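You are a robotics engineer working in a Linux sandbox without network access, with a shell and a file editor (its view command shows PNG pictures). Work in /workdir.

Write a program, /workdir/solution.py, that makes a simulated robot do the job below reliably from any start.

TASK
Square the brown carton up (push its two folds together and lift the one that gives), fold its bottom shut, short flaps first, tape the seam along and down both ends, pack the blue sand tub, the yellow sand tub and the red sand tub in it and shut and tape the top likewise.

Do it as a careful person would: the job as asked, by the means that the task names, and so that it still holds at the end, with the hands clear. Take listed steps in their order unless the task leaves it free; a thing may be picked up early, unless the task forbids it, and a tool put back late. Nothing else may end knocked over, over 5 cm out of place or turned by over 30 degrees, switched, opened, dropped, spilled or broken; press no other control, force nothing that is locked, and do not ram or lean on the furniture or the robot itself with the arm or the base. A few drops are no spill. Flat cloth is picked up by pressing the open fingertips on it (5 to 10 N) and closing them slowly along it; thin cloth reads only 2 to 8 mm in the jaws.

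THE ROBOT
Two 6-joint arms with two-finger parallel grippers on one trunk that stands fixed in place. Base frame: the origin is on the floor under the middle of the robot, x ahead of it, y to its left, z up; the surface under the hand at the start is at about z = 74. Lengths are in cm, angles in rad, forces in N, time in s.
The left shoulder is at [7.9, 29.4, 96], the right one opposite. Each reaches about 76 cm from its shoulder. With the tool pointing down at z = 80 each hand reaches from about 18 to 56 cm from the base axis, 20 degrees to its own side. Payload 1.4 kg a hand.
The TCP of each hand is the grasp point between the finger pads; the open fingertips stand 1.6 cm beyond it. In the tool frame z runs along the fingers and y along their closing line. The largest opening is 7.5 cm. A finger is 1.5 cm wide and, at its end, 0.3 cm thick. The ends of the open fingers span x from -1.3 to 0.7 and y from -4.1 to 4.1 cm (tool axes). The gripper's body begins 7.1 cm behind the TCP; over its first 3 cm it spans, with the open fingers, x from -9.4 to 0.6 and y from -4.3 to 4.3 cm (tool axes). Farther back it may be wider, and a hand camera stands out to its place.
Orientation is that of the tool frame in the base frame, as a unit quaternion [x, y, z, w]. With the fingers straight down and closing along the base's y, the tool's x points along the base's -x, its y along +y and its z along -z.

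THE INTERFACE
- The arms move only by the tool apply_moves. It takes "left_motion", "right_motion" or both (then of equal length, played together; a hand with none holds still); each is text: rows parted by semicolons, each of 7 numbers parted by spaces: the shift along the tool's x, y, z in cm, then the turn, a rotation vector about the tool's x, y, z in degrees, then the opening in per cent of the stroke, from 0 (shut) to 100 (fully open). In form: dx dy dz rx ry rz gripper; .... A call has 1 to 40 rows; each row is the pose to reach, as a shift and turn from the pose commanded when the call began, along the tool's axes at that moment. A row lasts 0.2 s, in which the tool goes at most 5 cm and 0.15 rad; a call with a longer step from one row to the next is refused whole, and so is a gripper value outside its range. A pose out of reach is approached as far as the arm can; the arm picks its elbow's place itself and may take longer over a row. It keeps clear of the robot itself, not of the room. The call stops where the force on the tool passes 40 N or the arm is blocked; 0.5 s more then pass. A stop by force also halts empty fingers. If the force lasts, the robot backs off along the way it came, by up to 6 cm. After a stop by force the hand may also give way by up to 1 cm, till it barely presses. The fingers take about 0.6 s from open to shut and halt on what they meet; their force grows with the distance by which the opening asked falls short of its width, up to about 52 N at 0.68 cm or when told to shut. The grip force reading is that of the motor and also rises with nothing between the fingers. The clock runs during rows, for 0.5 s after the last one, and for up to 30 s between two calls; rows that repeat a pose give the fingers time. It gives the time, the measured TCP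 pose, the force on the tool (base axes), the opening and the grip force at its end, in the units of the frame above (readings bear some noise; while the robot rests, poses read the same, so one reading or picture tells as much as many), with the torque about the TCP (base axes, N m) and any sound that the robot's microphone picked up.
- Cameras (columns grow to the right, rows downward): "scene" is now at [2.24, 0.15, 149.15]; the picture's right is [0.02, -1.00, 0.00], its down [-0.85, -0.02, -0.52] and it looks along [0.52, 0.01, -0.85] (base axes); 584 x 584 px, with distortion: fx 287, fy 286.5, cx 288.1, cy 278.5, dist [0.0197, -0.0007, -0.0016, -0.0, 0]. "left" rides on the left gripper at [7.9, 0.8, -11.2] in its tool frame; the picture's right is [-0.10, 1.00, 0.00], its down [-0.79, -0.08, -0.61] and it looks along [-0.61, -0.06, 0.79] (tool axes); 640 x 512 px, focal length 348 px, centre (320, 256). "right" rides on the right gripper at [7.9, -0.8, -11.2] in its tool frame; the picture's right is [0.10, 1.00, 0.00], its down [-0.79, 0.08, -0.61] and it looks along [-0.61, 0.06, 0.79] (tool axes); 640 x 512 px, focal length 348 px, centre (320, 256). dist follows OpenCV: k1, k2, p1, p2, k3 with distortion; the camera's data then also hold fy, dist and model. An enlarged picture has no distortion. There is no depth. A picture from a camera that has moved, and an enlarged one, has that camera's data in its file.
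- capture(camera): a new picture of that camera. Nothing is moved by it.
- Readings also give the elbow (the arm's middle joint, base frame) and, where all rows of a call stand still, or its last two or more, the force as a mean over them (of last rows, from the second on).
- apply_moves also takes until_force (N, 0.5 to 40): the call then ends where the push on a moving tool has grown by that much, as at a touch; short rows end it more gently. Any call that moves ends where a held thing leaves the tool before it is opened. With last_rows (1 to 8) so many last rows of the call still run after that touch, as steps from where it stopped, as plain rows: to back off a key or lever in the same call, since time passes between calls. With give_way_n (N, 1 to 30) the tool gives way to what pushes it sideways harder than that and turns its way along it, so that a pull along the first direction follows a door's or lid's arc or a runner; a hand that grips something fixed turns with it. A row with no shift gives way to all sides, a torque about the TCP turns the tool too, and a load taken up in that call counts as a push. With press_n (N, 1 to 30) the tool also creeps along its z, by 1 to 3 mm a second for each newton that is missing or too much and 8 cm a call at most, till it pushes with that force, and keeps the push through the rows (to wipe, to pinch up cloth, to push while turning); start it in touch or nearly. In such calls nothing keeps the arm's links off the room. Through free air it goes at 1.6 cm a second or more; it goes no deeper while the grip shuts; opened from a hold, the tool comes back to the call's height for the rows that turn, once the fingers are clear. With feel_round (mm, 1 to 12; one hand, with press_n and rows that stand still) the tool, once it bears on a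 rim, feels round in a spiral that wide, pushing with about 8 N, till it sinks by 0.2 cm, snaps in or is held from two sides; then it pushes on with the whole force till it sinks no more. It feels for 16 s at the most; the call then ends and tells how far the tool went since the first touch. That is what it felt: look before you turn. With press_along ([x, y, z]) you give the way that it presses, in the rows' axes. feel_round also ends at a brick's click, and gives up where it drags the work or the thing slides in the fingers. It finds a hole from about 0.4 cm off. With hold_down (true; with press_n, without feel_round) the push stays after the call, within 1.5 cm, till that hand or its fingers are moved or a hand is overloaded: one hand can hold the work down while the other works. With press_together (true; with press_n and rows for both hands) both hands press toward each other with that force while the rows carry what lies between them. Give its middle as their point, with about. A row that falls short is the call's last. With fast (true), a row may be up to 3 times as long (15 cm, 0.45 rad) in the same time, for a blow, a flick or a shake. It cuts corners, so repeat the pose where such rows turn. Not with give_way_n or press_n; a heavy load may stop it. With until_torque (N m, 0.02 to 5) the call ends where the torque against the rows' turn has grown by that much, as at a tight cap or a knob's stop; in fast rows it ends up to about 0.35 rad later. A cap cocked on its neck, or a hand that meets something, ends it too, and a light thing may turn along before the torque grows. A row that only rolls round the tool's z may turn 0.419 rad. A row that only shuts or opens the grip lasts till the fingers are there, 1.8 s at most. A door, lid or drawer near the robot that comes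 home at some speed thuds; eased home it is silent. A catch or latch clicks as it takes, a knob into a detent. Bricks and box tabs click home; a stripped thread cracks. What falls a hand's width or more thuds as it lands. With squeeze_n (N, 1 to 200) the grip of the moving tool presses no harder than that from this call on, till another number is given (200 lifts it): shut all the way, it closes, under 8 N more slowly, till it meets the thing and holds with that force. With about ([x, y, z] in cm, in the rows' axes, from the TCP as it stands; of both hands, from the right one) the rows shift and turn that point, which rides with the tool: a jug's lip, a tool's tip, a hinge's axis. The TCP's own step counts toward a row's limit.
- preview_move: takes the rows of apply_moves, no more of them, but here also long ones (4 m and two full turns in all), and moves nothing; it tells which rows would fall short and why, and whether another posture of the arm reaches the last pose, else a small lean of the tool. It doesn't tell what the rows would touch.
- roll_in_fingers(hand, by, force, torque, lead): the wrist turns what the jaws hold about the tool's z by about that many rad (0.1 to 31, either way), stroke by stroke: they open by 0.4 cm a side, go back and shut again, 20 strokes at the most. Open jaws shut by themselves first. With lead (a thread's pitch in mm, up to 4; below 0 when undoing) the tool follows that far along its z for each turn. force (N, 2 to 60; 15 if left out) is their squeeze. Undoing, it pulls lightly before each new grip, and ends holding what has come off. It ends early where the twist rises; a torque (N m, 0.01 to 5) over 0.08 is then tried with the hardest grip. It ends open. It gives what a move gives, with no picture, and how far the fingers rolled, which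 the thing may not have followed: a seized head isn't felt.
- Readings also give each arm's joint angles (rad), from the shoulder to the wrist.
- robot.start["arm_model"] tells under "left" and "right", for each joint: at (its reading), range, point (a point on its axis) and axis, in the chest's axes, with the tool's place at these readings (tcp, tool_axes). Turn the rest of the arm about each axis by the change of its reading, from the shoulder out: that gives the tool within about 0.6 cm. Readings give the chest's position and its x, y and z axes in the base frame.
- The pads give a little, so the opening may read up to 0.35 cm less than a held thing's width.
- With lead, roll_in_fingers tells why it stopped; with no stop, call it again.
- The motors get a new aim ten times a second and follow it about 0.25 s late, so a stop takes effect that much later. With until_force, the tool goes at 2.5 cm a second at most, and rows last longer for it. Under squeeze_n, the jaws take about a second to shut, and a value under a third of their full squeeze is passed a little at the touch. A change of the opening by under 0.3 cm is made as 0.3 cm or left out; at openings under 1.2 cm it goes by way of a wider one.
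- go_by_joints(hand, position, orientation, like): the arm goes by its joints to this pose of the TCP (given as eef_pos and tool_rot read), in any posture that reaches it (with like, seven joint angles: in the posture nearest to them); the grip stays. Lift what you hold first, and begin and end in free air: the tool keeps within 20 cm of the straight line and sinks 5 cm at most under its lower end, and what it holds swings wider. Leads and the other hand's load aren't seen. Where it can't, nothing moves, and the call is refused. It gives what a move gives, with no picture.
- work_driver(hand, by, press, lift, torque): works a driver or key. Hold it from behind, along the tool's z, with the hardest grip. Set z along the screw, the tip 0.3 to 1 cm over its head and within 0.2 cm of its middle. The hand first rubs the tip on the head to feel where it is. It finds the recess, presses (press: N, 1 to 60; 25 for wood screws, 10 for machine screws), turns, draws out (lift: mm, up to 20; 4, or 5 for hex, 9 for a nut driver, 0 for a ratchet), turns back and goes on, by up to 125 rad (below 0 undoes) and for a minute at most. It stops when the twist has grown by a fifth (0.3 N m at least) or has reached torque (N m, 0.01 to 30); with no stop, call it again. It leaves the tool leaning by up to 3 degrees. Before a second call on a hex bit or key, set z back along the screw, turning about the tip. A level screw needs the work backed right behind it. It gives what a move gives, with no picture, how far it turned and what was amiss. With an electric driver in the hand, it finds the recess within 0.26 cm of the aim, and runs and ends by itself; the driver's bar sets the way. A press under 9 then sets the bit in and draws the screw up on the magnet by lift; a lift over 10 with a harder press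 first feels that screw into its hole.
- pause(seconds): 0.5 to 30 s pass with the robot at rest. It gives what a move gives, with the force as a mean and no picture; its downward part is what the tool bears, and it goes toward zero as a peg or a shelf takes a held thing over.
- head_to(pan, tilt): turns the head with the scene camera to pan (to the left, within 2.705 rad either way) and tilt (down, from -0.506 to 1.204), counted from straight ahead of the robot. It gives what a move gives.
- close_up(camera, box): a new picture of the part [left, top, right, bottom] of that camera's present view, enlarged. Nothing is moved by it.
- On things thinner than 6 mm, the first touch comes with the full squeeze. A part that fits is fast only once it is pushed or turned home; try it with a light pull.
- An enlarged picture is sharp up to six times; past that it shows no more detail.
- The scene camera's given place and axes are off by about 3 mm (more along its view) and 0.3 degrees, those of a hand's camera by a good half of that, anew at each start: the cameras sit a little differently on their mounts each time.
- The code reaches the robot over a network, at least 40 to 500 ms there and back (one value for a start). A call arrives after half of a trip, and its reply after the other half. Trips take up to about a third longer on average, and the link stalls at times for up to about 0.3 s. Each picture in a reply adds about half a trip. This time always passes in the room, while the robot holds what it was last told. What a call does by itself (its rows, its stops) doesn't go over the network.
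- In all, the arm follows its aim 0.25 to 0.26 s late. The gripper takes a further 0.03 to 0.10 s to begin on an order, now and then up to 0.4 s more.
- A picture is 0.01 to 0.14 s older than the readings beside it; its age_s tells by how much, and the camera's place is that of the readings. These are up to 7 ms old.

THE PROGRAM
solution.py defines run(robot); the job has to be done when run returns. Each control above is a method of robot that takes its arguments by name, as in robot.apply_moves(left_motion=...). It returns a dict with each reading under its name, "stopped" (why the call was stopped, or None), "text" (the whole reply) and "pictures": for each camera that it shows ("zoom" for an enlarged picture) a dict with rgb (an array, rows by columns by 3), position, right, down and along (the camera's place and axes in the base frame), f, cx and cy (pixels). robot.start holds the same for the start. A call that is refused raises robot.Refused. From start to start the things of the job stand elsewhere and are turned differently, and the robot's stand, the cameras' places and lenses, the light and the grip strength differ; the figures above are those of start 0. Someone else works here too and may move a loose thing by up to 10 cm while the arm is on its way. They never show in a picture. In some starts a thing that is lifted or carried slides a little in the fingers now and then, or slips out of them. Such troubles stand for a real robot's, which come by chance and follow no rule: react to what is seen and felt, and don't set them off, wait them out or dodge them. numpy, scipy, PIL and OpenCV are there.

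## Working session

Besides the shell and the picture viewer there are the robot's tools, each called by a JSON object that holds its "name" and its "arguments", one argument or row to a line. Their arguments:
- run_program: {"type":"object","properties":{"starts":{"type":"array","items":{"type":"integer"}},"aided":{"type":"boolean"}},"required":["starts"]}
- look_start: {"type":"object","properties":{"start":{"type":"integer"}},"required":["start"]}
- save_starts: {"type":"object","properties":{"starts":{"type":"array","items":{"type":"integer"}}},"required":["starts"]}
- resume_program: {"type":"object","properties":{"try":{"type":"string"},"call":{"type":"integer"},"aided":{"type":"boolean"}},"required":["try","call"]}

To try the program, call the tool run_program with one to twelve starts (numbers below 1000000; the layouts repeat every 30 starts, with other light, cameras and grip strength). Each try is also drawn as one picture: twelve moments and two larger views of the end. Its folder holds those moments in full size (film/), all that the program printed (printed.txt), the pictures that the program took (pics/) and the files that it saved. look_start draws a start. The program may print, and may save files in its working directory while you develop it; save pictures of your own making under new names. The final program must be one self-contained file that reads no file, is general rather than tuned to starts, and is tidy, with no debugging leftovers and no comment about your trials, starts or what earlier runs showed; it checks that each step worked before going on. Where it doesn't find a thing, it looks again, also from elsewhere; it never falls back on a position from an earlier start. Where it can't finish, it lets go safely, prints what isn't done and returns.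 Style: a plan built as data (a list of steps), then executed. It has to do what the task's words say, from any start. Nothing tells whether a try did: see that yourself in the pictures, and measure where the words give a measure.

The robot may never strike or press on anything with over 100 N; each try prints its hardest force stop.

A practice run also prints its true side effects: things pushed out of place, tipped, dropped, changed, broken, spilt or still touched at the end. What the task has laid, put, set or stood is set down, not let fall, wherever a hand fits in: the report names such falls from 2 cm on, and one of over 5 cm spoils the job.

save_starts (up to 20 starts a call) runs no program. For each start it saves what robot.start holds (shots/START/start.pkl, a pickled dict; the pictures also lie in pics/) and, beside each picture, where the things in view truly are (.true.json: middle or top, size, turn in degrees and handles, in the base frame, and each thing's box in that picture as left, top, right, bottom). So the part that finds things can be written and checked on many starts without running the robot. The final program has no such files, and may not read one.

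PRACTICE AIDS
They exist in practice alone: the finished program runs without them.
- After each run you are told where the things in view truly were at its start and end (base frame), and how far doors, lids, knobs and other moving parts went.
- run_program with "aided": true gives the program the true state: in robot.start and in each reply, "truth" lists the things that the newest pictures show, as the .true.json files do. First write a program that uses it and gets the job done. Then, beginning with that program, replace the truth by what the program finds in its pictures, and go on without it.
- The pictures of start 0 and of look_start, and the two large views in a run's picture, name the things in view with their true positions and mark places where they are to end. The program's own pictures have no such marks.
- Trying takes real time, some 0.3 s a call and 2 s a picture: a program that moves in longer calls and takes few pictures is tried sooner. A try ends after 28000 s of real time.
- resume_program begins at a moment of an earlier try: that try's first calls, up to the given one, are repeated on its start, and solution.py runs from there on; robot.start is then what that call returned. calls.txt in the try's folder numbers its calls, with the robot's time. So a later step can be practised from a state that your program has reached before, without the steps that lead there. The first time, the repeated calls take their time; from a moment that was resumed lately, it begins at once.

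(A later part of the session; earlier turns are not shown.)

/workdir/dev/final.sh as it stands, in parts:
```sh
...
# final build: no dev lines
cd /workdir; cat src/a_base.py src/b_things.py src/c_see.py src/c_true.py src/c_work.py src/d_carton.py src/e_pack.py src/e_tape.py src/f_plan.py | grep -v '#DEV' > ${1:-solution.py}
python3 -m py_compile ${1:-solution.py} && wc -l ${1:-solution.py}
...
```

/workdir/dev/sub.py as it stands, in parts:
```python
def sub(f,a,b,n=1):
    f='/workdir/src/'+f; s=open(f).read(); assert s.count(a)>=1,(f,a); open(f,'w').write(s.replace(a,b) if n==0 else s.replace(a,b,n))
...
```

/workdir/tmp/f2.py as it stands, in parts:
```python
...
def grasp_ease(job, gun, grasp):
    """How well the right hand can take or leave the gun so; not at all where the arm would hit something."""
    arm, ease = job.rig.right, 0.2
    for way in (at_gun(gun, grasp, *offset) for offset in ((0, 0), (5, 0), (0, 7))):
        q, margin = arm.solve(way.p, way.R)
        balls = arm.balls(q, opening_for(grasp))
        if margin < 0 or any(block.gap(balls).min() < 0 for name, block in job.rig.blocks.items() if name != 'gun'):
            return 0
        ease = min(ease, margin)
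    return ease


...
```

```bash
cd /workdir; cp -r src tmp/src_v2; cat > tmp/e.py <<'E'
from sub import *
sub('e_tape.py','''    """How well the right hand can take or leave the gun so; not at all where the arm would hit something."""
''','''    """How well the right hand can take or leave the gun so; not at all where the arm would hit something.

    The elbow should be well bent, for a stretched arm takes its own friction for a great force.
    """
''')
sub('e_tape.py','ease = min(ease, margin)','ease = min(ease, margin, q[2] / 4)')
E
cat dev/sub.py; PYTHONPATH=dev ./py tmp/e.py; diff -r tmp/src_v2 src; dev/final.sh tmp/f2.py; ./py tmp/t7.py
```

```text
def sub(f,a,b,n=1):
    f='/workdir/src/'+f; s=open(f).read(); assert s.count(a)>=1,(f,a); open(f,'w').write(s.replace(a,b) if n==0 else s.replace(a,b,n))
def between(f,a,b,new):
    f='/workdir/src/'+f; s=open(f).read(); i=s.index(a); j=s.index(b,i) if b else len(s); open(f,'w').write(s[:i]+new+s[j:])
diff -r tmp/src_v2/e_tape.py src/e_tape.py
112c112,115
<     """How well the right hand can take or leave the gun so; not at all where the arm would hit something."""
---
>     """How well the right hand can take or leave the gun so; not at all where the arm would hit something.
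> 
>     The elbow should be well bent, for a stretched arm takes its own friction for a great force.
>     """
119c122
<         ease = min(ease, margin)
---
>         ease = min(ease, margin, q[2] / 4)
2250 tmp/f2.py
unused top: []
unused methods: []
unused attrs: ['__doc__']
undefined: []
longest 137 over 140: 0
0 101_start60 home 56,-53,-8 rest 53,-44,52 ['t19 q3 1.55>1.08'] ['t19 q3 1.08>1.55'] tape q3 1.08
1 101_start61 home 64,-56,-1 rest 53,-44,52 ['t31 q3 0.97>0.86'] ['t31 q3 0.86>0.97'] tape q3 0.87
2 100_start62 home 69,-52,-2 rest 54,-44,53 ['t31 q3 0.81>0.82'] ['t31 q3 0.82>0.81'] tape q3 0.83
3 101_start63 home 60,-53,0 rest 53,-44,52 ['t19 q3 1.07>0.93'] ['t19 q3 0.93>1.07'] tape q3 0.94
4 101_start64 home 68,-51,23 rest 53,-44,52 ['t49 q3 0.70>0.80'] ['t49 q3 0.80>0.70'] tape q3 0.96
5 100_start65 home 63,-39,3 rest 53,-35,62 ['t19 q3 1.29>1.15'] ['t19 q3 1.15>1.29'] tape q3 1.15
6 101_start66 home 69,-56,4 rest 53,-44,52 ['t43 q3 1.00>0.97'] ['t43 q3 0.97>1.00'] tape q3 1.05
7 101_start67 home 62,-50,-2 rest 53,-44,52 ['t19 q3 1.24>1.10'] ['t19 q3 1.10>1.24'] tape q3 1.09
8 100_start68 home 69,-49,2 rest 53,-44,53 ['t31 q3 1.04>0.97'] ['t31 q3 0.97>1.04'] tape q3 0.97
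9 101_start69 home 65,-52,3 rest 53,-44,52 ['t31 q3 0.99>0.87'] ['t31 q3 0.87>0.99'] tape q3 0.87
10 101_start70 home 55,-50,-10 rest 53,-44,52 ['t19 q3 1.60>0.96'] ['t19 q3 0.96>1.60'] tape q3 0.96
11 101_start71 home 67,-54,6 rest 53,-45,52 ['t37 q3 0.94>0.90'] ['t37 q3 0.90>0.94'] tape q3 0.93
12 101_start72 home 61,-43,2 rest 53,-40,57 ['t19 q3 1.35>1.06'] ['t19 q3 1.06>1.35'] tape q3 1.06
13 101_start73 home 58,-55,10 rest 53,-44,52 ['t19 q3 0.82>0.90'] ['t19 q3 0.90>0.82'] tape q3 0.92
14 111_start74 home 59,-63,5 rest 53,-49,47 ['t31 q3 0.71>0.73'] ['t31 q3 0.73>0.71'] tape q3 0.74
15 111_start75 home 66,-53,2 rest 53,-44,52 ['t31 q3 0.96>0.92'] ['t31 q3 0.92>0.96'] tape q3 0.93
16 111_start76 home 68,-47,6 rest 53,-44,53 ['t31 q3 0.86>0.82'] ['t31 q3 0.82>0.86'] tape q3 0.83
17 111_start77 home 74,-51,5 rest 54,-47,50 ['t43 q3 0.72>0.71'] ['t43 q3 0.71>0.72'] tape q3 0.82
18 111_start78 home 65,-52,6 rest 53,-44,52 ['t25 q3 0.90>1.04'] ['t25 q3 1.04>0.90'] tape q3 1.03
19 111_start79 home 70,-45,16 rest 54,-42,55 ['t37 q3 0.73>0.81'] ['t37 q3 0.81>0.73'] tape q3 0.85
20 111_start80 home 72,-49,14 rest 53,-44,53 ['t43 q3 0.84>0.88'] ['t43 q3 0.88>0.84'] tape q3 0.97
21 111_start81 home 59,-54,1 rest 53,-44,52 ['t19 q3 1.12>0.96'] ['t19 q3 0.96>1.12'] tape q3 0.97
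22 111_start82 home 59,-51,-13 rest 53,-44,52 ['t19 q3 1.41>0.97'] ['t19 q3 0.97>1.41'] tape q3 0.98
23 111_start83 home 54,-65,-7 rest 53,-47,49 ['t25 q3 1.06>0.78'] ['t25 q3 0.78>1.06'] tape q3 0.78
24 111_start84 home 68,-53,17 rest 53,-44,52 ['t43 q3 0.78>0.94'] ['t43 q3 0.94>0.78'] tape q3 1.01
25 111_start85 home 54,-42,5 rest 53,-39,58 ['t19 q3 1.72>1.05'] ['t19 q3 1.05>1.72'] tape q3 1.05
26 100_start56 home 65,-49,8 rest 53,-44,52 ['t25 q3 1.03>1.01'] ['t25 q3 1.01>1.03'] tape q3 1.01
27 101_start57 home 67,-42,14 rest 53,-38,59 ['t31 q3 1.04>0.99'] ['t31 q3 0.99>1.04'] tape q3 0.99
28 100_start58 home 58,-53,5 rest 53,-44,52 ['t19 q3 1.16>1.03'] ['t19 q3 1.03>1.16'] tape q3 1.03
29 100_start59 home 59,-53,5 rest 53,-44,52 ['t19 q3 1.11>0.96'] ['t19 q3 0.96>1.11'] tape q3 0.97
```

```bash
cd /workdir && md5sum solution.py tmp/final_v2.py && dev/final.sh tmp/f2.py && diff tmp/final_v2.py tmp/f2.py
```

```text
60b4cd46daa7c5952c57a6527c75c713  solution.py
60b4cd46daa7c5952c57a6527c75c713  tmp/final_v2.py
2250 tmp/f2.py
unused top: []
unused methods: []
unused attrs: ['__doc__']
undefined: []
longest 137 over 140: 0
1894c1894,1897
<     """How well the right hand can take or leave the gun so; not at all where the arm would hit something."""
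---
>     """How well the right hand can take or leave the gun so; not at all where the arm would hit something.
> 
>     The elbow should be well bent, for a stretched arm takes its own friction for a great force.
>     """
1901c1904
<         ease = min(ease, margin)
---
>         ease = min(ease, margin, q[2] / 4)
```

```bash
cd /workdir && dev/final.sh && cp solution.py tmp/final_v3.py && md5sum solution.py && rm -rf tmp/src_v3 && cp -r src tmp/src_v3 && sed -n 1880,1935p solution.py
```

```text
2250 solution.py
unused top: []
unused methods: []
unused attrs: ['__doc__']
undefined: []
longest 137 over 140: 0
1ca903707d345b7cd74ddc18150362fb  solution.py
    rig.travel(arm, tip(leaning, 0, 4))
    rig.move(right=[tip(leaning, 0), tip(leaning, 0, 0, 8)], step=0.5)
    rig.follow(only=X + Y, right=[tip(leaning, share, 0, 8, 2) for share in np.linspace(0.1, 1, 10)])
    rig.move(right=[Way(arm.at(), force=NO_PUSH), Way(arm.at() + 4 * Z)])
    rig.blocks['gun'] = gun_block(goal)


def gun_lies_at(job, place):
    gun, place = see_gun(job), getattr(job, place)
    near = norm(gun_block(gun).centre - gun_block(place).centre) < 2.8 and abs(wrap(gun.yaw - place.yaw)) < 12
    return near and gun.attitude == ON_PLATE


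def grasp_ease(job, gun, grasp):
    """How well the right hand can take or leave the gun so; not at all where the arm would hit something.

    The elbow should be well bent, for a stretched arm takes its own friction for a great force.
    """
    arm, ease = job.rig.right, 0.2
    for way in (at_gun(gun, grasp, *offset) for offset in ((0, 0), (5, 0), (0, 7))):
        q, margin = arm.solve(way.p, way.R)
        balls = arm.balls(q, opening_for(grasp))
        if margin < 0 or any(block.gap(balls).min() < 0 for name, block in job.rig.blocks.items() if name != 'gun'):
            return 0
        ease = min(ease, margin, q[2] / 4)
    return ease


def next_gun_move(job, gun, place):
    """The grasp and the goal that bring the gun nearest to lying at this place, or None. The grasp leans as the reach demands."""
    if gun.attitude == ON_PLATE:
        choices = MOVING, STRETCHING
        goals = [Gun(gun.hub + share * (place.hub - gun.hub), gun.yaw + share * wrap(place.yaw - gun.yaw)) for share in (1, 0.6, 0.4)]
    else:
        choices, attitude = RIGHTING[gun.attitude]
        goals = [resting_gun(job.gun_rest.hub + vec(out, -4, 0), job.gun_rest.yaw + swing, attitude)
                 for swing in sorted(range(-180, 180, 20), key=abs) for out in (0, -5, 5)]
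        goals = [goal for goal in goals if job.rig.blocks['carton'].gap(np.c_[goal.at(GUN_BALLS[:, :3]), GUN_BALLS[:, 3]]).min() > 2]
    for grasps in choices:
        takings = [(grasp_ease(job, gun, grasp), grasp) for grasp in grasps]
        for goal in goals:
            eases = [min(ease, grasp_ease(job, goal, grasp)) if ease > 0.1 else 0 for ease, grasp in takings]
            if max(eases) > 0.1:
                return grasps[np.argmax(eases)], goal


def spot_within_reach(job, place):
    """Where, near the table's edge, the gun can be taken by its handle."""
    for out, aside in product((8, 6.5), (3, 8, 12)):
        goal = job.gun._replace(hub=vec(job.edge + out, job.gun_rest.hub[1] - aside, GUN_HEIGHT))
        if goal.attitude == ON_PLATE and next_gun_move(job, goal, place):
            return goal
    raise Trouble('the tape gun is out of reach')


def move_gun(job, place):
```

{"name": "run_program", "arguments": {
  "starts": [198,200,228,170,186,191,181,195,173,209,204,177]
}}

```text
start 198: the program ran to its end; ended at 1532 s after 635 calls; force stops 0; side effects: none; picture: runs/116_start198/film.png
truly, at the start (base frame, cm): blue sand tub middle [46.9, 14.5, 76.5], turned -98.0 degrees; brown carton inside top [42.9, -18.3, 81.8], turned -89.0 degrees; yellow sand tub middle [51.4, 5.8, 76.5], turned -61.0 degrees; red sand tub middle [56.1, 14.5, 76.5], turned -92.0 degrees; brown carton left bottom flap middle [38.9, -14.8, 74.8], turned to 0.0 degrees (shut 90.0, open 0.0); brown carton front bottom flap middle [38.5, -18.3, 74.2], turned to 0.0 degrees (shut 90.0, open 0.0); brown carton left wall middle [47.3, -14.7, 74.8], turned to 2.0 degrees (shut 90.0, open 0.0); brown carton back bottom flap middle [38.7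, -33.3, 75.1], turned to 0.0 degrees (shut 90.0, open 0.0); brown carton back wall middle [47.6, -33.2, 75.1], turned to 178.0 degrees (shut 90.0, open 0.0); folded yellow t-shirt middle [51.8, 35.8, 77.1], turned -89.0 degrees; brown carton left top flap middle [55.8, -14.6, 74.8], turned to 0.0 degrees (shut 90.0, open 0.0); brown carton front top flap middle [56.3, -18.1, 74.2], turned to 0.0 degrees (shut 90.0, open 0.0); folded yellow t-shirt middle [52.9, 35.1, 75.0], turned -91.0 degrees; brown carton back top flap middle [56.4, -33.1, 75.1], turned to 0.0 degrees (shut 90.0, open 0.0); order tray middle [51.7, 10.6, 74.6], turned -80.0 degrees
truly, at the end (base frame, cm): brown carton middle [53.5, -17.0, 79.2], turned -48.0 degrees; red sand tub middle [52.0, -27.2, 76.8], turned -148.0 degrees; brown carton back wall middle [42.2, -27.4, 79.2], turned to 91.2 degrees (shut 90.0, open 0.0); folded yellow t-shirt middle [51.8, 35.8, 77.1], turned -89.0 degrees; brown carton back top flap middle [45.0, -24.9, 84.3], turned to 90.2 degrees (shut 90.0, open 0.0); folded yellow t-shirt middle [52.9, 35.1, 75.0], turned -91.0 degrees; brown carton right top flap middle [52.7, -27.7, 83.9], turned to 89.9 degrees (shut 90.0, open 0.0); brown carton left top flap middle [43.0, -16.6, 83.9], turned to 89.9 degrees (shut 90.0, open 0.0); brown carton back bottom flap middle [45.0, -24.9, 74.2], turned to 90.0 degrees (shut 90.0, open 0.0); brown carton right wall middle [55.3, -30.5, 79.2], turned to 88.8 degrees (shut 90.0, open 0.0); brown carton front top flap middle [50.6, -19.5, 84.3], turned to 90.2 degrees (shut 90.0, open 0.0); brown carton left wall middle [40.4, -13.8, 79.2], turned to 88.8 degrees (shut 90.0, open 0.0)
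truly, parts that move: brown carton left bottom flap turns from 90 (shut) to 0 (open) degrees: 0 at the start, 0 to 145.4 on the way, 89.7 at the end; brown carton front bottom flap turns from 90 (shut) to 0 (open) degrees: 0 at the start, -34.5 to 90.1 on the way, 89.9 at the end; brown carton left wall turns from 90 (shut) to 0 (open) degrees: 2 at the start, 2 to 135 on the way, 88.8 at the end; brown carton back bottom flap turns from 90 (shut) to 0 (open) degrees: 0 at the start, -19.3 to 90.4 on the way, 90 at the end; brown carton back wall turns from 90 (shut) to 0 (open) degrees: 178 at the start, 45 to 178 on the way, 91.2 at the end; brown carton left top flap turns from 90 (shut) to 0 (open) degrees: 0 at the start, 0 to 124.3 on the way, 89.9 at the end; brown carton front top flap turns from 90 (shut) to 0 (open) degrees: 0 at the start, -22.3 to 90.3 on the way, 90.2 at the end; brown carton back top flap turns from 90 (shut) to 0 (open) degrees: 0 at the start, -33.6 to 90.3 on the way, 90.2 at the end
Trouble with "pack the red tub": a move was stopped: stopped in row 4 (left hand): the held thing left the tool; the commanded pose is now the measured one.
The carton is packed and taped.

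start 200: the program ran to its end; ended at 1290 s after 617 calls; force stops 0; side effects: none; picture: runs/116_start200/film.png
truly, at the start (base frame, cm): brown carton middle [52.1, -20.2, 74.2], turned -73.0 degrees; blue sand tub middle [49.9, 13.5, 76.5], turned -109.0 degrees; brown carton inside top [47.9, -21.5, 81.8], turned -73.0 degrees; yellow sand tub middle [52.6, 4.1, 76.5], turned -72.0 degrees; red sand tub middle [58.8, 11.7, 76.5], turned -103.0 degrees; brown carton left bottom flap middle [43.0, -19.4, 74.8], turned to 0.0 degrees (shut 90.0, open 0.0); brown carton front bottom flap middle [43.7, -22.8, 74.2], turned to 0.0 degrees (shut 90.0, open 0.0); brown carton left wall middle [51.1, -16.8, 74.8], turned to 2.0 degrees (shut 90.0, open 0.0); brown carton left top flap middle [59.2, -14.3, 74.8], turned to 0.0 degrees (shut 90.0, open 0.0); brown carton back bottom flap middle [48.1, -37.2, 75.1], turned to 0.0 degrees (shut 90.0, open 0.0); brown carton front top flap middle [60.6, -17.6, 74.2], turned to 0.0 degrees (shut 90.0, open 0.0); order tray middle [53.8, 8.7, 74.6], turned -91.0 degrees; brown carton back wall middle [56.6, -34.5, 75.1], turned to 178.0 degrees (shut 90.0, open 0.0); folded yellow t-shirt middle [56.8, 35.8, 77.1], turned -89.0 degrees; folded yellow t-shirt middle [57.9, 35.1, 75.0], turned -91.0 degrees; brown carton back top flap middle [65.1, -31.9, 75.1], turned to 0.0 degrees (shut 90.0, open 0.0)
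truly, at the end (base frame, cm): brown carton middle [56.2, -16.6, 79.2], turned -51.0 degrees; red sand tub middle [53.9, -27.3, 76.8], turned -173.0 degrees; brown carton back wall middle [44.4, -26.4, 79.2], turned to 91.1 degrees (shut 90.0, open 0.0); brown carton back top flap middle [47.4, -24.0, 84.3], turned to 90.2 degrees (shut 90.0, open 0.0); folded yellow t-shirt middle [56.8, 35.8, 77.1], turned -89.0 degrees; folded yellow t-shirt middle [57.9, 35.1, 75.0], turned -91.0 degrees; brown carton right top flap middle [54.9, -27.3, 83.9], turned to 89.9 degrees (shut 90.0, open 0.0); brown carton back bottom flap middle [47.4, -24.0, 74.2], turned to 90.0 degrees (shut 90.0, open 0.0); brown carton left top flap middle [45.8, -15.7, 83.9], turned to 90.0 degrees (shut 90.0, open 0.0)
truly, parts that move: brown carton left bottom flap turns from 90 (shut) to 0 (open) degrees: 0 at the start, 0 to 143.1 on the way, 89.7 at the end; brown carton front bottom flap turns from 90 (shut) to 0 (open) degrees: 0 at the start, -35.4 to 90.3 on the way, 89.9 at the end; brown carton left wall turns from 90 (shut) to 0 (open) degrees: 2 at the start, 2 to 135 on the way, 88.9 at the end; brown carton left top flap turns from 90 (shut) to 0 (open) degrees: 0 at the start, 0 to 125.4 on the way, 90 at the end; brown carton back bottom flap turns from 90 (shut) to 0 (open) degrees: 0 at the start, -21.3 to 90.3 on the way, 90 at the end; brown carton front top flap turns from 90 (shut) to 0 (open) degrees: 0 at the start, -23 to 90.3 on the way, 90.3 at the end; brown carton back wall turns from 90 (shut) to 0 (open) degrees: 178 at the start, 45 to 178 on the way, 91.1 at the end; brown carton back top flap turns from 90 (shut) to 0 (open) degrees: 0 at the start, -34.2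 to 90.3 on the way, 90.2 at the end
The carton is packed and taped.

start 228: the program ran to its end; ended at 1303 s after 617 calls; force stops 0; side effects: none; picture: runs/116_start228/film.png
truly, at the start (base frame, cm): brown carton middle [47.4, -18.2, 74.2], turned -89.0 degrees; blue sand tub middle [46.9, 14.5, 76.5], turned -98.0 degrees; brown carton inside top [42.9, -18.3, 81.8], turned -89.0 degrees; yellow sand tub middle [51.4, 5.8, 76.5], turned -61.0 degrees; red sand tub middle [56.1, 14.5, 76.5], turned -92.0 degrees; brown carton left bottom flap middle [38.9, -14.8, 74.8], turned to 0.0 degrees (shut 90.0, open 0.0); brown carton front bottom flap middle [38.5, -18.3, 74.2], turned to 0.0 degrees (shut 90.0, open 0.0); brown carton back bottom flap middle [38.7, -33.3, 75.1], turned to 0.0 degrees (shut 90.0, open 0.0); brown carton left wall middle [47.3, -14.7, 74.8], turned to 2.0 degrees (shut 90.0, open 0.0); brown carton back wall middle [47.6, -33.2, 75.1], turned to 178.0 degrees (shut 90.0, open 0.0); brown carton left top flap middle [55.8, -14.6, 74.8], turned to 0.0 degrees (shut 90.0, open 0.0); folded yellow t-shirt middle [51.8, 35.8, 77.1], turned -89.0 degrees; brown carton front top flap middle [56.3, -18.1, 74.2], turned to 0.0 degrees (shut 90.0, open 0.0); folded yellow t-shirt middle [52.9, 35.1, 75.0], turned -91.0 degrees; brown carton back top flap middle [56.4, -33.1, 75.1], turned to 0.0 degrees (shut 90.0, open 0.0); order tray middle [51.7, 10.6, 74.6], turned -80.0 degrees
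truly, at the end (base frame, cm): red sand tub middle [51.5, -27.2, 76.8], turned -162.0 degrees; brown carton back wall middle [41.6, -27.1, 79.2], turned to 91.1 degrees (shut 90.0, open 0.0); folded yellow t-shirt middle [51.8, 35.8, 77.1], turned -89.0 degrees; brown carton back top flap middle [44.5, -24.6, 84.3], turned to 90.2 degrees (shut 90.0, open 0.0); folded yellow t-shirt middle [52.9, 35.1, 75.0], turned -91.0 degrees; brown carton right top flap middle [52.1, -27.5, 83.9], turned to 89.9 degrees (shut 90.0, open 0.0); brown carton left top flap middle [42.6, -16.3, 83.9], turned to 89.9 degrees (shut 90.0, open 0.0); brown carton right wall middle [54.7, -30.4, 79.2], turned to 88.9 degrees (shut 90.0, open 0.0); brown carton front top flap middle [50.2, -19.3, 84.3], turned to 90.2 degrees (shut 90.0, open 0.0)
truly, parts that move: brown carton left bottom flap turns from 90 (shut) to 0 (open) degrees: 0 at the start, 0 to 145.2 on the way, 89.7 at the end; brown carton front bottom flap turns from 90 (shut) to 0 (open) degrees: 0 at the start, -34.7 to 90.2 on the way, 89.9 at the end; brown carton back bottom flap turns from 90 (shut) to 0 (open) degrees: 0 at the start, -19.3 to 90.3 on the way, 90 at the end; brown carton left wall turns from 90 (shut) to 0 (open) degrees: 2 at the start, 2 to 135 on the way, 88.9 at the end; brown carton back wall turns from 90 (shut) to 0 (open) degrees: 178 at the start, 45 to 178 on the way, 91.1 at the end; brown carton left top flap turns from 90 (shut) to 0 (open) degrees: 0 at the start, 0 to 125 on the way, 89.9 at the end; brown carton front top flap turns from 90 (shut) to 0 (open) degrees: 0 at the start, -22.9 to 90.3 on the way, 90.2 at the end; brown carton back top flap turns from 90 (shut) to 0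 (open) degrees: 0 at the start, -33.9 to 90.3 on the way, 90.2 at the end
The carton is packed and taped.

start 170: the program ran to its end; ended at 1243 s after 616 calls; force stops 0; side effects: none; picture: runs/116_start170/film.png
truly, at the start (base frame, cm): brown carton middle [52.1, -20.2, 74.2], turned -73.0 degrees; blue sand tub middle [49.9, 13.5, 76.5], turned -109.0 degrees; brown carton inside top [47.9, -21.5, 81.8], turned -73.0 degrees; yellow sand tub middle [52.6, 4.1, 76.5], turned -72.0 degrees; red sand tub middle [58.8, 11.7, 76.5], turned -103.0 degrees; brown carton left bottom flap middle [43.0, -19.4, 74.8], turned to 0.0 degrees (shut 90.0, open 0.0); brown carton front bottom flap middle [43.7, -22.8, 74.2], turned to 0.0 degrees (shut 90.0, open 0.0); order tray middle [53.8, 8.7, 74.6], turned -91.0 degrees; brown carton left wall middle [51.1, -16.8, 74.8], turned to 2.0 degrees (shut 90.0, open 0.0); brown carton back bottom flap middle [48.1, -37.2, 75.1], turned to 0.0 degrees (shut 90.0, open 0.0); brown carton left top flap middle [59.2, -14.3, 74.8], turned to 0.0 degrees (shut 90.0, open 0.0); folded yellow t-shirt middle [56.8, 35.8, 77.1], turned -89.0 degrees; brown carton front top flap middle [60.6, -17.6, 74.2], turned to 0.0 degrees (shut 90.0, open 0.0); brown carton back wall middle [56.6, -34.5, 75.1], turned to 178.0 degrees (shut 90.0, open 0.0); folded yellow t-shirt middle [57.9, 35.1, 75.0], turned -91.0 degrees
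truly, at the end (base frame, cm): brown carton middle [56.0, -16.8, 79.2], turned -51.0 degrees; red sand tub middle [53.6, -27.6, 76.8], turned 172.0 degrees; brown carton back wall middle [44.2, -26.6, 79.2], turned to 91.2 degrees (shut 90.0, open 0.0); brown carton back top flap middle [47.1, -24.2, 84.3], turned to 90.2 degrees (shut 90.0, open 0.0); folded yellow t-shirt middle [56.8, 35.8, 77.1], turned -89.0 degrees; folded yellow t-shirt middle [57.9, 35.1, 75.0], turned -91.0 degrees; brown carton right top flap middle [54.6, -27.5, 83.9], turned to 89.9 degrees (shut 90.0, open 0.0); brown carton back bottom flap middle [47.1, -24.2, 74.2], turned to 90.0 degrees (shut 90.0, open 0.0); brown carton left top flap middle [45.5, -15.9, 83.9], turned to 89.9 degrees (shut 90.0, open 0.0)
truly, parts that move: brown carton left bottom flap turns from 90 (shut) to 0 (open) degrees: 0 at the start, 0 to 144.3 on the way, 89.7 at the end; brown carton front bottom flap turns from 90 (shut) to 0 (open) degrees: 0 at the start, -34.9 to 90.3 on the way, 89.9 at the end; brown carton left wall turns from 90 (shut) to 0 (open) degrees: 2 at the start, 2 to 135 on the way, 88.8 at the end; brown carton back bottom flap turns from 90 (shut) to 0 (open) degrees: 0 at the start, -19.8 to 90.3 on the way, 90 at the end; brown carton left top flap turns from 90 (shut) to 0 (open) degrees: 0 at the start, 0 to 128.5 on the way, 89.9 at the end; brown carton front top flap turns from 90 (shut) to 0 (open) degrees: 0 at the start, -21.7 to 90.3 on the way, 90.2 at the end; brown carton back wall turns from 90 (shut) to 0 (open) degrees: 178 at the start, 45 to 178 on the way, 91.2 at the end; brown carton back top flap turns from 90 (shut) to 0 (open) degrees: 0 at the start,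 -34.4 to 90.3 on the way, 90.2 at the end
The carton is packed and taped.

start 186: the program ran to its end; ended at 1338 s after 617 calls; force stops 0; side effects: none; picture: runs/116_start186/film.png
truly, at the start (base frame, cm): brown carton middle [46.3, -19.6, 74.2], turned -61.0 degrees; blue sand tub middle [49.0, 15.4, 76.5], turned -114.0 degrees; brown carton inside top [42.4, -21.8, 81.8], turned -61.0 degrees; yellow sand tub middle [50.9, 5.8, 76.5], turned -77.0 degrees; red sand tub middle [57.8, 12.9, 76.5], turned -107.0 degrees; brown carton left bottom flap middle [37.2, -20.6, 74.8], turned to 0.0 degrees (shut 90.0, open 0.0); brown carton left wall middle [44.6, -16.5, 74.8], turned to 2.0 degrees (shut 90.0, open 0.0); brown carton front bottom flap middle [38.5, -23.9, 74.2], turned to 0.0 degrees (shut 90.0, open 0.0); brown carton left top flap middle [52.1, -12.5, 74.8], turned to 0.0 degrees (shut 90.0, open 0.0); brown carton front top flap middle [54.1, -15.4, 74.2], turned to 0.0 degrees (shut 90.0, open 0.0); brown carton back bottom flap middle [45.7, -37.0, 75.1], turned to 0.0 degrees (shut 90.0, open 0.0); brown carton back wall middle [53.5, -32.8, 75.1], turned to 178.0 degrees (shut 90.0, open 0.0); brown carton back top flap middle [61.3, -28.5, 75.1], turned to 0.0 degrees (shut 90.0, open 0.0); folded yellow t-shirt middle [51.8, 35.8, 77.1], turned -89.0 degrees; folded yellow t-shirt middle [52.9, 35.1, 75.0], turned -91.0 degrees; order tray middle [52.5, 10.4, 74.6], turned -95.0 degrees
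truly, at the end (base frame, cm): red sand tub middle [51.4, -27.3, 76.8], turned -147.0 degrees; brown carton back wall middle [42.0, -27.2, 79.2], turned to 91.1 degrees (shut 90.0, open 0.0); folded yellow t-shirt middle [51.8, 35.8, 77.1], turned -89.0 degrees; brown carton back top flap middle [44.8, -24.6, 84.3], turned to 90.2 degrees (shut 90.0, open 0.0); folded yellow t-shirt middle [52.9, 35.1, 75.0], turned -91.0 degrees; brown carton right top flap middle [52.5, -27.4, 83.9], turned to 89.9 degrees (shut 90.0, open 0.0); brown carton left top flap middle [42.6, -16.5, 83.9], turned to 89.9 degrees (shut 90.0, open 0.0); brown carton back bottom flap middle [44.8, -24.6, 74.2], turned to 90.0 degrees (shut 90.0, open 0.0); brown carton right wall middle [55.1, -30.2, 79.2], turned to 88.9 degrees (shut 90.0, open 0.0)
truly, parts that move: brown carton left bottom flap turns from 90 (shut) to 0 (open) degrees: 0 at the start, 0 to 145.5 on the way, 89.7 at the end; brown carton left wall turns from 90 (shut) to 0 (open) degrees: 2 at the start, 2 to 135 on the way, 88.9 at the end; brown carton front bottom flap turns from 90 (shut) to 0 (open) degrees: 0 at the start, -35.3 to 90.3 on the way, 89.9 at the end; brown carton left top flap turns from 90 (shut) to 0 (open) degrees: 0 at the start, 0 to 128.7 on the way, 89.9 at the end; brown carton front top flap turns from 90 (shut) to 0 (open) degrees: 0 at the start, -22.9 to 90.3 on the way, 90.2 at the end; brown carton back bottom flap turns from 90 (shut) to 0 (open) degrees: 0 at the start, -19.8 to 90.3 on the way, 90 at the end; brown carton back wall turns from 90 (shut) to 0 (open) degrees: 178 at the start, 45 to 178 on the way, 91.1 at the end; brown carton back top flap turns from 90 (shut) to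 0 (open) degrees: 0 at the start, -34.4 to 90.3 on the way, 90.2 at the end
The carton is packed and taped.

start 191: the program ran to its end; ended at 1315 s after 602 calls; force stops 0; side effects: none; picture: runs/116_start191/film.png
truly, at the start (base frame, cm): blue sand tub middle [47.7, 8.3, 76.5], turned -96.0 degrees; brown carton inside top [42.8, -21.9, 81.8], turned -97.0 degrees; yellow sand tub middle [52.6, -0.2, 76.5], turned -58.0 degrees; red sand tub middle [56.9, 8.7, 76.5], turned -89.0 degrees; brown carton left bottom flap middle [39.2, -18.0, 74.8], turned to 0.0 degrees (shut 90.0, open 0.0); brown carton front bottom flap middle [38.4, -21.4, 74.2], turned to 0.0 degrees (shut 90.0, open 0.0); brown carton back bottom flap middle [36.7, -36.3, 75.1], turned to 0.0 degrees (shut 90.0, open 0.0); brown carton left wall middle [47.7, -18.9, 74.8], turned to 2.0 degrees (shut 90.0, open 0.0); folded yellow t-shirt middle [51.8, 30.8, 77.1], turned -89.0 degrees; folded yellow t-shirt middle [52.9, 30.1, 75.0], turned -91.0 degrees; brown carton back wall middle [45.6, -37.3, 75.1], turned to 178.0 degrees (shut 90.0, open 0.0); brown carton left top flap middle [56.1, -19.9, 74.8], turned to 0.0 degrees (shut 90.0, open 0.0); brown carton front top flap middle [56.1, -23.4, 74.2], turned to 0.0 degrees (shut 90.0, open 0.0); brown carton back top flap middle [54.4, -38.3, 75.1], turned to 0.0 degrees (shut 90.0, open 0.0); order tray middle [52.7, 4.6, 74.6], turned -77.0 degrees; white dish middle [72.5, 33.0, 75.1], turned -90.0 degrees
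truly, at the end (base frame, cm): brown carton middle [53.4, -17.8, 79.2], turned -50.0 degrees; blue sand tub middle [48.1, -22.0, 76.4], turned -11.0 degrees; yellow sand tub middle [42.6, -17.8, 76.8], turned 68.0 degrees; red sand tub middle [51.9, -28.4, 76.8], turned -162.0 degrees; brown carton back wall middle [41.9, -27.9, 79.2], turned to 91.1 degrees (shut 90.0, open 0.0); brown carton back top flap middle [44.8, -25.5, 84.3], turned to 90.2 degrees (shut 90.0, open 0.0); folded yellow t-shirt middle [51.8, 30.8, 77.1], turned -89.0 degrees; folded yellow t-shirt middle [52.9, 30.1, 75.0], turned -91.0 degrees; brown carton right top flap middle [52.4, -28.5, 83.9], turned to 89.9 degrees (shut 90.0, open 0.0); brown carton back bottom flap middle [44.8, -25.5, 74.2], turned to 90.0 degrees (shut 90.0, open 0.0); brown carton left top flap middle [42.9, -17.2, 83.9], turned to 89.9 degrees (shut 90.0, open 0.0); brown carton right wall middle [54.9, -31.4, 79.2], turned to 88.9 degrees (shut 90.0, open 0.0); brown carton front top flap middle [50.5, -20.3, 84.3], turned to 90.2 degrees (shut 90.0, open 0.0); brown carton left wall middle [40.4, -14.3, 79.2], turned to 88.9 degrees (shut 90.0, open 0.0)
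truly, parts that move: brown carton left bottom flap turns from 90 (shut) to 0 (open) degrees: 0 at the start, 0 to 145.2 on the way, 89.7 at the end; brown carton front bottom flap turns from 90 (shut) to 0 (open) degrees: 0 at the start, -34.8 to 90.3 on the way, 90 at the end; brown carton back bottom flap turns from 90 (shut) to 0 (open) degrees: 0 at the start, -18.2 to 90.3 on the way, 90 at the end; brown carton left wall turns from 90 (shut) to 0 (open) degrees: 2 at the start, 2 to 135 on the way, 88.9 at the end; brown carton back wall turns from 90 (shut) to 0 (open) degrees: 178 at the start, 45 to 178 on the way, 91.1 at the end; brown carton left top flap turns from 90 (shut) to 0 (open) degrees: 0 at the start, 0 to 126.2 on the way, 89.9 at the end; brown carton front top flap turns from 90 (shut) to 0 (open) degrees: 0 at the start, -22.5 to 90.3 on the way, 90.2 at the end; brown carton back top flap turns from 90 (shut) to 0 (open) degrees: 0 at the start, -34 to 90.3 on the way, 90.2 at the end
The carton is packed and taped.

start 181: the program ran to its end; ended at 1277 s after 613 calls; force stops 0; side effects: none; picture: runs/116_start181/film.png
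truly, at the start (base frame, cm): brown carton middle [46.4, -19.4, 74.2], turned -78.0 degrees; blue sand tub middle [48.6, 13.9, 76.5], turned -108.0 degrees; yellow sand tub middle [51.6, 4.6, 76.5], turned -70.0 degrees; red sand tub middle [57.7, 12.4, 76.5], turned -101.0 degrees; brown carton left bottom flap middle [37.4, -17.7, 74.8], turned to 0.0 degrees (shut 90.0, open 0.0); brown carton front bottom flap middle [37.8, -21.3, 74.2], turned to 0.0 degrees (shut 90.0, open 0.0); brown carton left wall middle [45.7, -15.9, 74.8], turned to 2.0 degrees (shut 90.0, open 0.0); brown carton left top flap middle [54.0, -14.1, 74.8], turned to 0.0 degrees (shut 90.0, open 0.0); brown carton back bottom flap middle [41.0, -35.9, 75.1], turned to 0.0 degrees (shut 90.0, open 0.0); brown carton front top flap middle [55.1, -17.5, 74.2], turned to 0.0 degrees (shut 90.0, open 0.0); folded yellow t-shirt middle [51.8, 35.8, 77.1], turned -89.0 degrees; brown carton back wall middle [49.7, -34.0, 75.1], turned to 178.0 degrees (shut 90.0, open 0.0); folded yellow t-shirt middle [52.9, 35.1, 75.0], turned -91.0 degrees; order tray middle [52.7, 9.3, 74.6], turned -89.0 degrees; brown carton back top flap middle [58.3, -32.1, 75.1], turned to 0.0 degrees (shut 90.0, open 0.0)
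truly, at the end (base frame, cm): red sand tub middle [51.5, -27.3, 76.8], turned -113.0 degrees; folded yellow t-shirt middle [51.8, 35.8, 77.1], turned -89.0 degrees; brown carton back wall middle [42.1, -27.1, 79.2], turned to 91.1 degrees (shut 90.0, open 0.0); brown carton back top flap middle [44.9, -24.5, 84.3], turned to 90.2 degrees (shut 90.0, open 0.0); folded yellow t-shirt middle [52.9, 35.1, 75.0], turned -91.0 degrees; brown carton right top flap middle [52.6, -27.4, 83.9], turned to 89.9 degrees (shut 90.0, open 0.0); brown carton left top flap middle [42.9, -16.3, 83.9], turned to 89.9 degrees (shut 90.0, open 0.0); brown carton right wall middle [55.1, -30.2, 79.2], turned to 88.9 degrees (shut 90.0, open 0.0)
truly, parts that move: brown carton left bottom flap turns from 90 (shut) to 0 (open) degrees: 0 at the start, 0 to 145.9 on the way, 89.7 at the end; brown carton front bottom flap turns from 90 (shut) to 0 (open) degrees: 0 at the start, -35.2 to 90.3 on the way, 89.9 at the end; brown carton left wall turns from 90 (shut) to 0 (open) degrees: 2 at the start, 2 to 135 on the way, 88.9 at the end; brown carton left top flap turns from 90 (shut) to 0 (open) degrees: 0 at the start, 0 to 128.8 on the way, 89.9 at the end; brown carton back bottom flap turns from 90 (shut) to 0 (open) degrees: 0 at the start, -18.7 to 90.3 on the way, 90 at the end; brown carton front top flap turns from 90 (shut) to 0 (open) degrees: 0 at the start, -22.8 to 90.3 on the way, 90.2 at the end; brown carton back wall turns from 90 (shut) to 0 (open) degrees: 178 at the start, 45 to 178 on the way, 91.1 at the end; brown carton back top flap turns from 90 (shut) to 0 (open) degrees: 0 at the start, -34 to 90.3 on the way, 90.2 at the end
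The carton is packed and taped.

start 195: the program ran to its end; ended at 1433 s after 605 calls; force stops 0; side effects: none; picture: runs/116_start195/film.png
truly, at the start (base frame, cm): blue sand tub middle [48.9, 9.4, 76.5], turned -111.0 degrees; brown carton inside top [43.3, -23.1, 81.8], turned -70.0 degrees; yellow sand tub middle [51.4, -0.1, 76.5], turned -73.0 degrees; red sand tub middle [57.9, 7.4, 76.5], turned -104.0 degrees; brown carton left bottom flap middle [38.3, -21.2, 74.8], turned to 0.0 degrees (shut 90.0, open 0.0); brown carton front bottom flap middle [39.1, -24.6, 74.2], turned to 0.0 degrees (shut 90.0, open 0.0); brown carton left wall middle [46.3, -18.3, 74.8], turned to 2.0 degrees (shut 90.0, open 0.0); brown carton back bottom flap middle [44.3, -38.7, 75.1], turned to 0.0 degrees (shut 90.0, open 0.0); brown carton left top flap middle [54.2, -15.3, 74.8], turned to 0.0 degrees (shut 90.0, open 0.0); brown carton front top flap middle [55.8, -18.5, 74.2], turned to 0.0 degrees (shut 90.0, open 0.0); brown carton back wall middle [52.7, -35.6, 75.1], turned to 178.0 degrees (shut 90.0, open 0.0); folded yellow t-shirt middle [51.8, 30.8, 77.1], turned -89.0 degrees; folded yellow t-shirt middle [52.9, 30.1, 75.0], turned -91.0 degrees; brown carton back top flap middle [61.0, -32.6, 75.1], turned to 0.0 degrees (shut 90.0, open 0.0); order tray middle [52.8, 4.6, 74.6], turned -92.0 degrees
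truly, at the end (base frame, cm): blue sand tub middle [47.8, -21.0, 76.4], turned -29.0 degrees; yellow sand tub middle [42.7, -16.9, 76.8], turned 65.0 degrees; red sand tub middle [51.5, -27.4, 76.8], turned -178.0 degrees; brown carton back wall middle [41.8, -26.7, 79.2], turned to 91.2 degrees (shut 90.0, open 0.0); folded yellow t-shirt middle [51.8, 30.8, 77.1], turned -89.0 degrees; brown carton back top flap middle [44.7, -24.2, 84.3], turned to 90.2 degrees (shut 90.0, open 0.0); folded yellow t-shirt middle [52.9, 30.1, 75.0], turned -91.0 degrees; brown carton right top flap middle [52.3, -27.4, 83.9], turned to 89.9 degrees (shut 90.0, open 0.0); brown carton back bottom flap middle [44.7, -24.2, 74.2], turned to 90.0 degrees (shut 90.0, open 0.0); brown carton left top flap middle [43.0, -15.9, 83.9], turned to 89.9 degrees (shut 90.0, open 0.0); brown carton right wall middle [54.8, -30.3, 79.2], turned to 88.8 degrees (shut 90.0, open 0.0)
truly, parts that move: brown carton left bottom flap turns from 90 (shut) to 0 (open) degrees: 0 at the start, 0 to 145.7 on the way, 89.7 at the end; brown carton front bottom flap turns from 90 (shut) to 0 (open) degrees: 0 at the start, -35.2 to 90.3 on the way, 90 at the end; brown carton left wall turns from 90 (shut) to 0 (open) degrees: 2 at the start, 2 to 135 on the way, 88.8 at the end; brown carton back bottom flap turns from 90 (shut) to 0 (open) degrees: 0 at the start, -20 to 90.3 on the way, 90 at the end; brown carton left top flap turns from 90 (shut) to 0 (open) degrees: 0 at the start, 0 to 125.7 on the way, 89.9 at the end; brown carton front top flap turns from 90 (shut) to 0 (open) degrees: 0 at the start, -22 to 90.3 on the way, 90.2 at the end; brown carton back wall turns from 90 (shut) to 0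 (open) degrees: 178 at the start, 45 to 178 on the way, 91.2 at the end; brown carton back top flap turns from 90 (shut) to 0 (open) degrees: 0 at the start, -34.1 to 90.3 on the way, 90.2 at the end
The carton is packed and taped.

start 173: the program ran to its end; ended at 1286 s after 604 calls; force stops 0; side effects: none; picture: runs/116_start173/film.png
truly, at the start (base frame, cm): brown carton middle [41.4, -25.7, 74.2], turned -85.0 degrees; blue sand tub middle [49.1, 4.8, 76.5], turned -113.0 degrees; brown carton inside top [36.9, -26.0, 81.8], turned -85.0 degrees; yellow sand tub middle [51.3, -4.8, 76.5], turned -75.0 degrees; red sand tub middle [58.0, 2.5, 76.5], turned -106.0 degrees; brown carton left bottom flap middle [32.6, -22.9, 74.8], turned to 0.0 degrees (shut 90.0, open 0.0); brown carton front bottom flap middle [32.5, -26.4, 74.2], turned to 0.0 degrees (shut 90.0, open 0.0); folded yellow t-shirt middle [46.8, 25.8, 77.1], turned -89.0 degrees; brown carton left wall middle [41.0, -22.2, 74.8], turned to 2.0 degrees (shut 90.0, open 0.0); order tray middle [52.8, -0.2, 74.6], turned -94.0 degrees; folded yellow t-shirt middle [47.9, 25.1, 75.0], turned -91.0 degrees; brown carton back bottom flap middle [33.8, -41.4, 75.1], turned to 0.0 degrees (shut 90.0, open 0.0); brown carton left top flap middle [49.5, -21.4, 74.8], turned to 0.0 degrees (shut 90.0, open 0.0); brown carton front top flap middle [50.2, -24.9, 74.2], turned to 0.0 degrees (shut 90.0, open 0.0); brown carton back wall middle [42.7, -40.6, 75.1], turned to 178.0 degrees (shut 90.0, open 0.0); brown carton back top flap middle [51.5, -39.8, 75.1], turned to 0.0 degrees (shut 90.0, open 0.0)
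truly, at the end (base frame, cm): blue sand tub middle [47.2, -24.2, 76.4], turned -115.0 degrees; yellow sand tub middle [41.6, -20.0, 76.8], turned 85.0 degrees; red sand tub middle [50.9, -30.5, 76.8], turned -174.0 degrees; brown carton back wall middle [41.5, -30.0, 79.2], turned to 91.1 degrees (shut 90.0, open 0.0); brown carton back top flap middle [44.4, -27.5, 84.3], turned to 90.2 degrees (shut 90.0, open 0.0); folded yellow t-shirt middle [46.8, 25.8, 77.1], turned -89.0 degrees; folded yellow t-shirt middle [47.9, 25.1, 75.0], turned -91.0 degrees; brown carton right top flap middle [52.0, -30.4, 83.9], turned to 89.9 degrees (shut 90.0, open 0.0); brown carton left top flap middle [42.4, -19.2, 83.9], turned to 89.9 degrees (shut 90.0, open 0.0); brown carton back bottom flap middle [44.4, -27.5, 74.2], turned to 90.0 degrees (shut 90.0, open 0.0); brown carton right wall middle [54.6, -33.3, 79.2], turned to 88.9 degrees (shut 90.0, open 0.0); red tape gun middle [50.6, -67.2, 76.9], turned -6.0 degrees; brown carton front top flap middle [50.0, -22.2, 84.3], turned to 90.2 degrees (shut 90.0, open 0.0); brown carton left wall middle [39.9, -16.4, 79.2], turned to 88.9 degrees (shut 90.0, open 0.0)
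truly, parts that move: brown carton left bottom flap turns from 90 (shut) to 0 (open) degrees: 0 at the start, 0 to 145.9 on the way, 89.7 at the end; brown carton front bottom flap turns from 90 (shut) to 0 (open) degrees: 0 at the start, -34.7 to 90.3 on the way, 90 at the end; brown carton left wall turns from 90 (shut) to 0 (open) degrees: 2 at the start, 2 to 135 on the way, 88.9 at the end; brown carton back bottom flap turns from 90 (shut) to 0 (open) degrees: 0 at the start, -19.5 to 90.3 on the way, 90 at the end; brown carton left top flap turns from 90 (shut) to 0 (open) degrees: 0 at the start, 0 to 125.8 on the way, 89.9 at the end; brown carton front top flap turns from 90 (shut) to 0 (open) degrees: 0 at the start, -22.1 to 90.3 on the way, 90.2 at the end; brown carton back wall turns from 90 (shut) to 0 (open) degrees: 178 at the start, 45 to 178 on the way, 91.1 at the end; brown carton back top flap turns from 90 (shut) to 0 (open) degrees: 0 at the start, -34.2 to 90.3 on the way, 90.2 at the end
The carton is packed and taped.

start 209: the program ran to its end; ended at 1299 s after 653 calls; force stops 0; side effects: none; picture: runs/116_start209/film.png
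truly, at the start (base frame, cm): brown carton middle [51.5, -16.0, 74.2], turned -90.0 degrees; blue sand tub middle [49.5, 13.7, 76.5], turned -109.0 degrees; brown carton inside top [47.0, -16.0, 81.8], turned -90.0 degrees; yellow sand tub middle [52.3, 4.3, 76.5], turned -71.0 degrees; red sand tub middle [58.5, 12.0, 76.5], turned -102.0 degrees; brown carton left bottom flap middle [43.0, -12.5, 74.8], turned to 0.0 degrees (shut 90.0, open 0.0); brown carton front bottom flap middle [42.6, -16.0, 74.2], turned to 0.0 degrees (shut 90.0, open 0.0); brown carton left wall middle [51.5, -12.5, 74.8], turned to 2.0 degrees (shut 90.0, open 0.0); brown carton back bottom flap middle [42.6, -31.0, 75.1], turned to 0.0 degrees (shut 90.0, open 0.0); folded yellow t-shirt middle [51.8, 35.8, 77.1], turned -89.0 degrees; folded yellow t-shirt middle [52.9, 35.1, 75.0], turned -91.0 degrees; brown carton back wall middle [51.5, -31.0, 75.1], turned to 178.0 degrees (shut 90.0, open 0.0); brown carton left top flap middle [60.0, -12.5, 74.8], turned to 0.0 degrees (shut 90.0, open 0.0); brown carton front top flap middle [60.4, -16.0, 74.2], turned to 0.0 degrees (shut 90.0, open 0.0); order tray middle [53.5, 9.0, 74.6], turned -90.0 degrees; brown carton back top flap middle [60.4, -31.0, 75.1], turned to 0.0 degrees (shut 90.0, open 0.0)
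truly, at the end (base frame, cm): red sand tub middle [51.3, -27.9, 76.8], turned -144.0 degrees; folded yellow t-shirt middle [51.8, 35.8, 77.1], turned -89.0 degrees; brown carton back wall middle [42.0, -27.2, 79.2], turned to 91.3 degrees (shut 90.0, open 0.0); brown carton back top flap middle [45.0, -24.7, 84.3], turned to 90.1 degrees (shut 90.0, open 0.0); folded yellow t-shirt middle [52.9, 35.1, 75.0], turned -91.0 degrees; brown carton right top flap middle [52.5, -27.9, 83.9], turned to 89.8 degrees (shut 90.0, open 0.0); brown carton back bottom flap middle [45.0, -24.7, 74.2], turned to 90.0 degrees (shut 90.0, open 0.0); brown carton left top flap middle [43.2, -16.4, 83.9], turned to 89.8 degrees (shut 90.0, open 0.0); brown carton right wall middle [55.0, -30.8, 79.2], turned to 88.7 degrees (shut 90.0, open 0.0); red tape gun middle [56.3, -53.9, 76.9], turned 6.0 degrees
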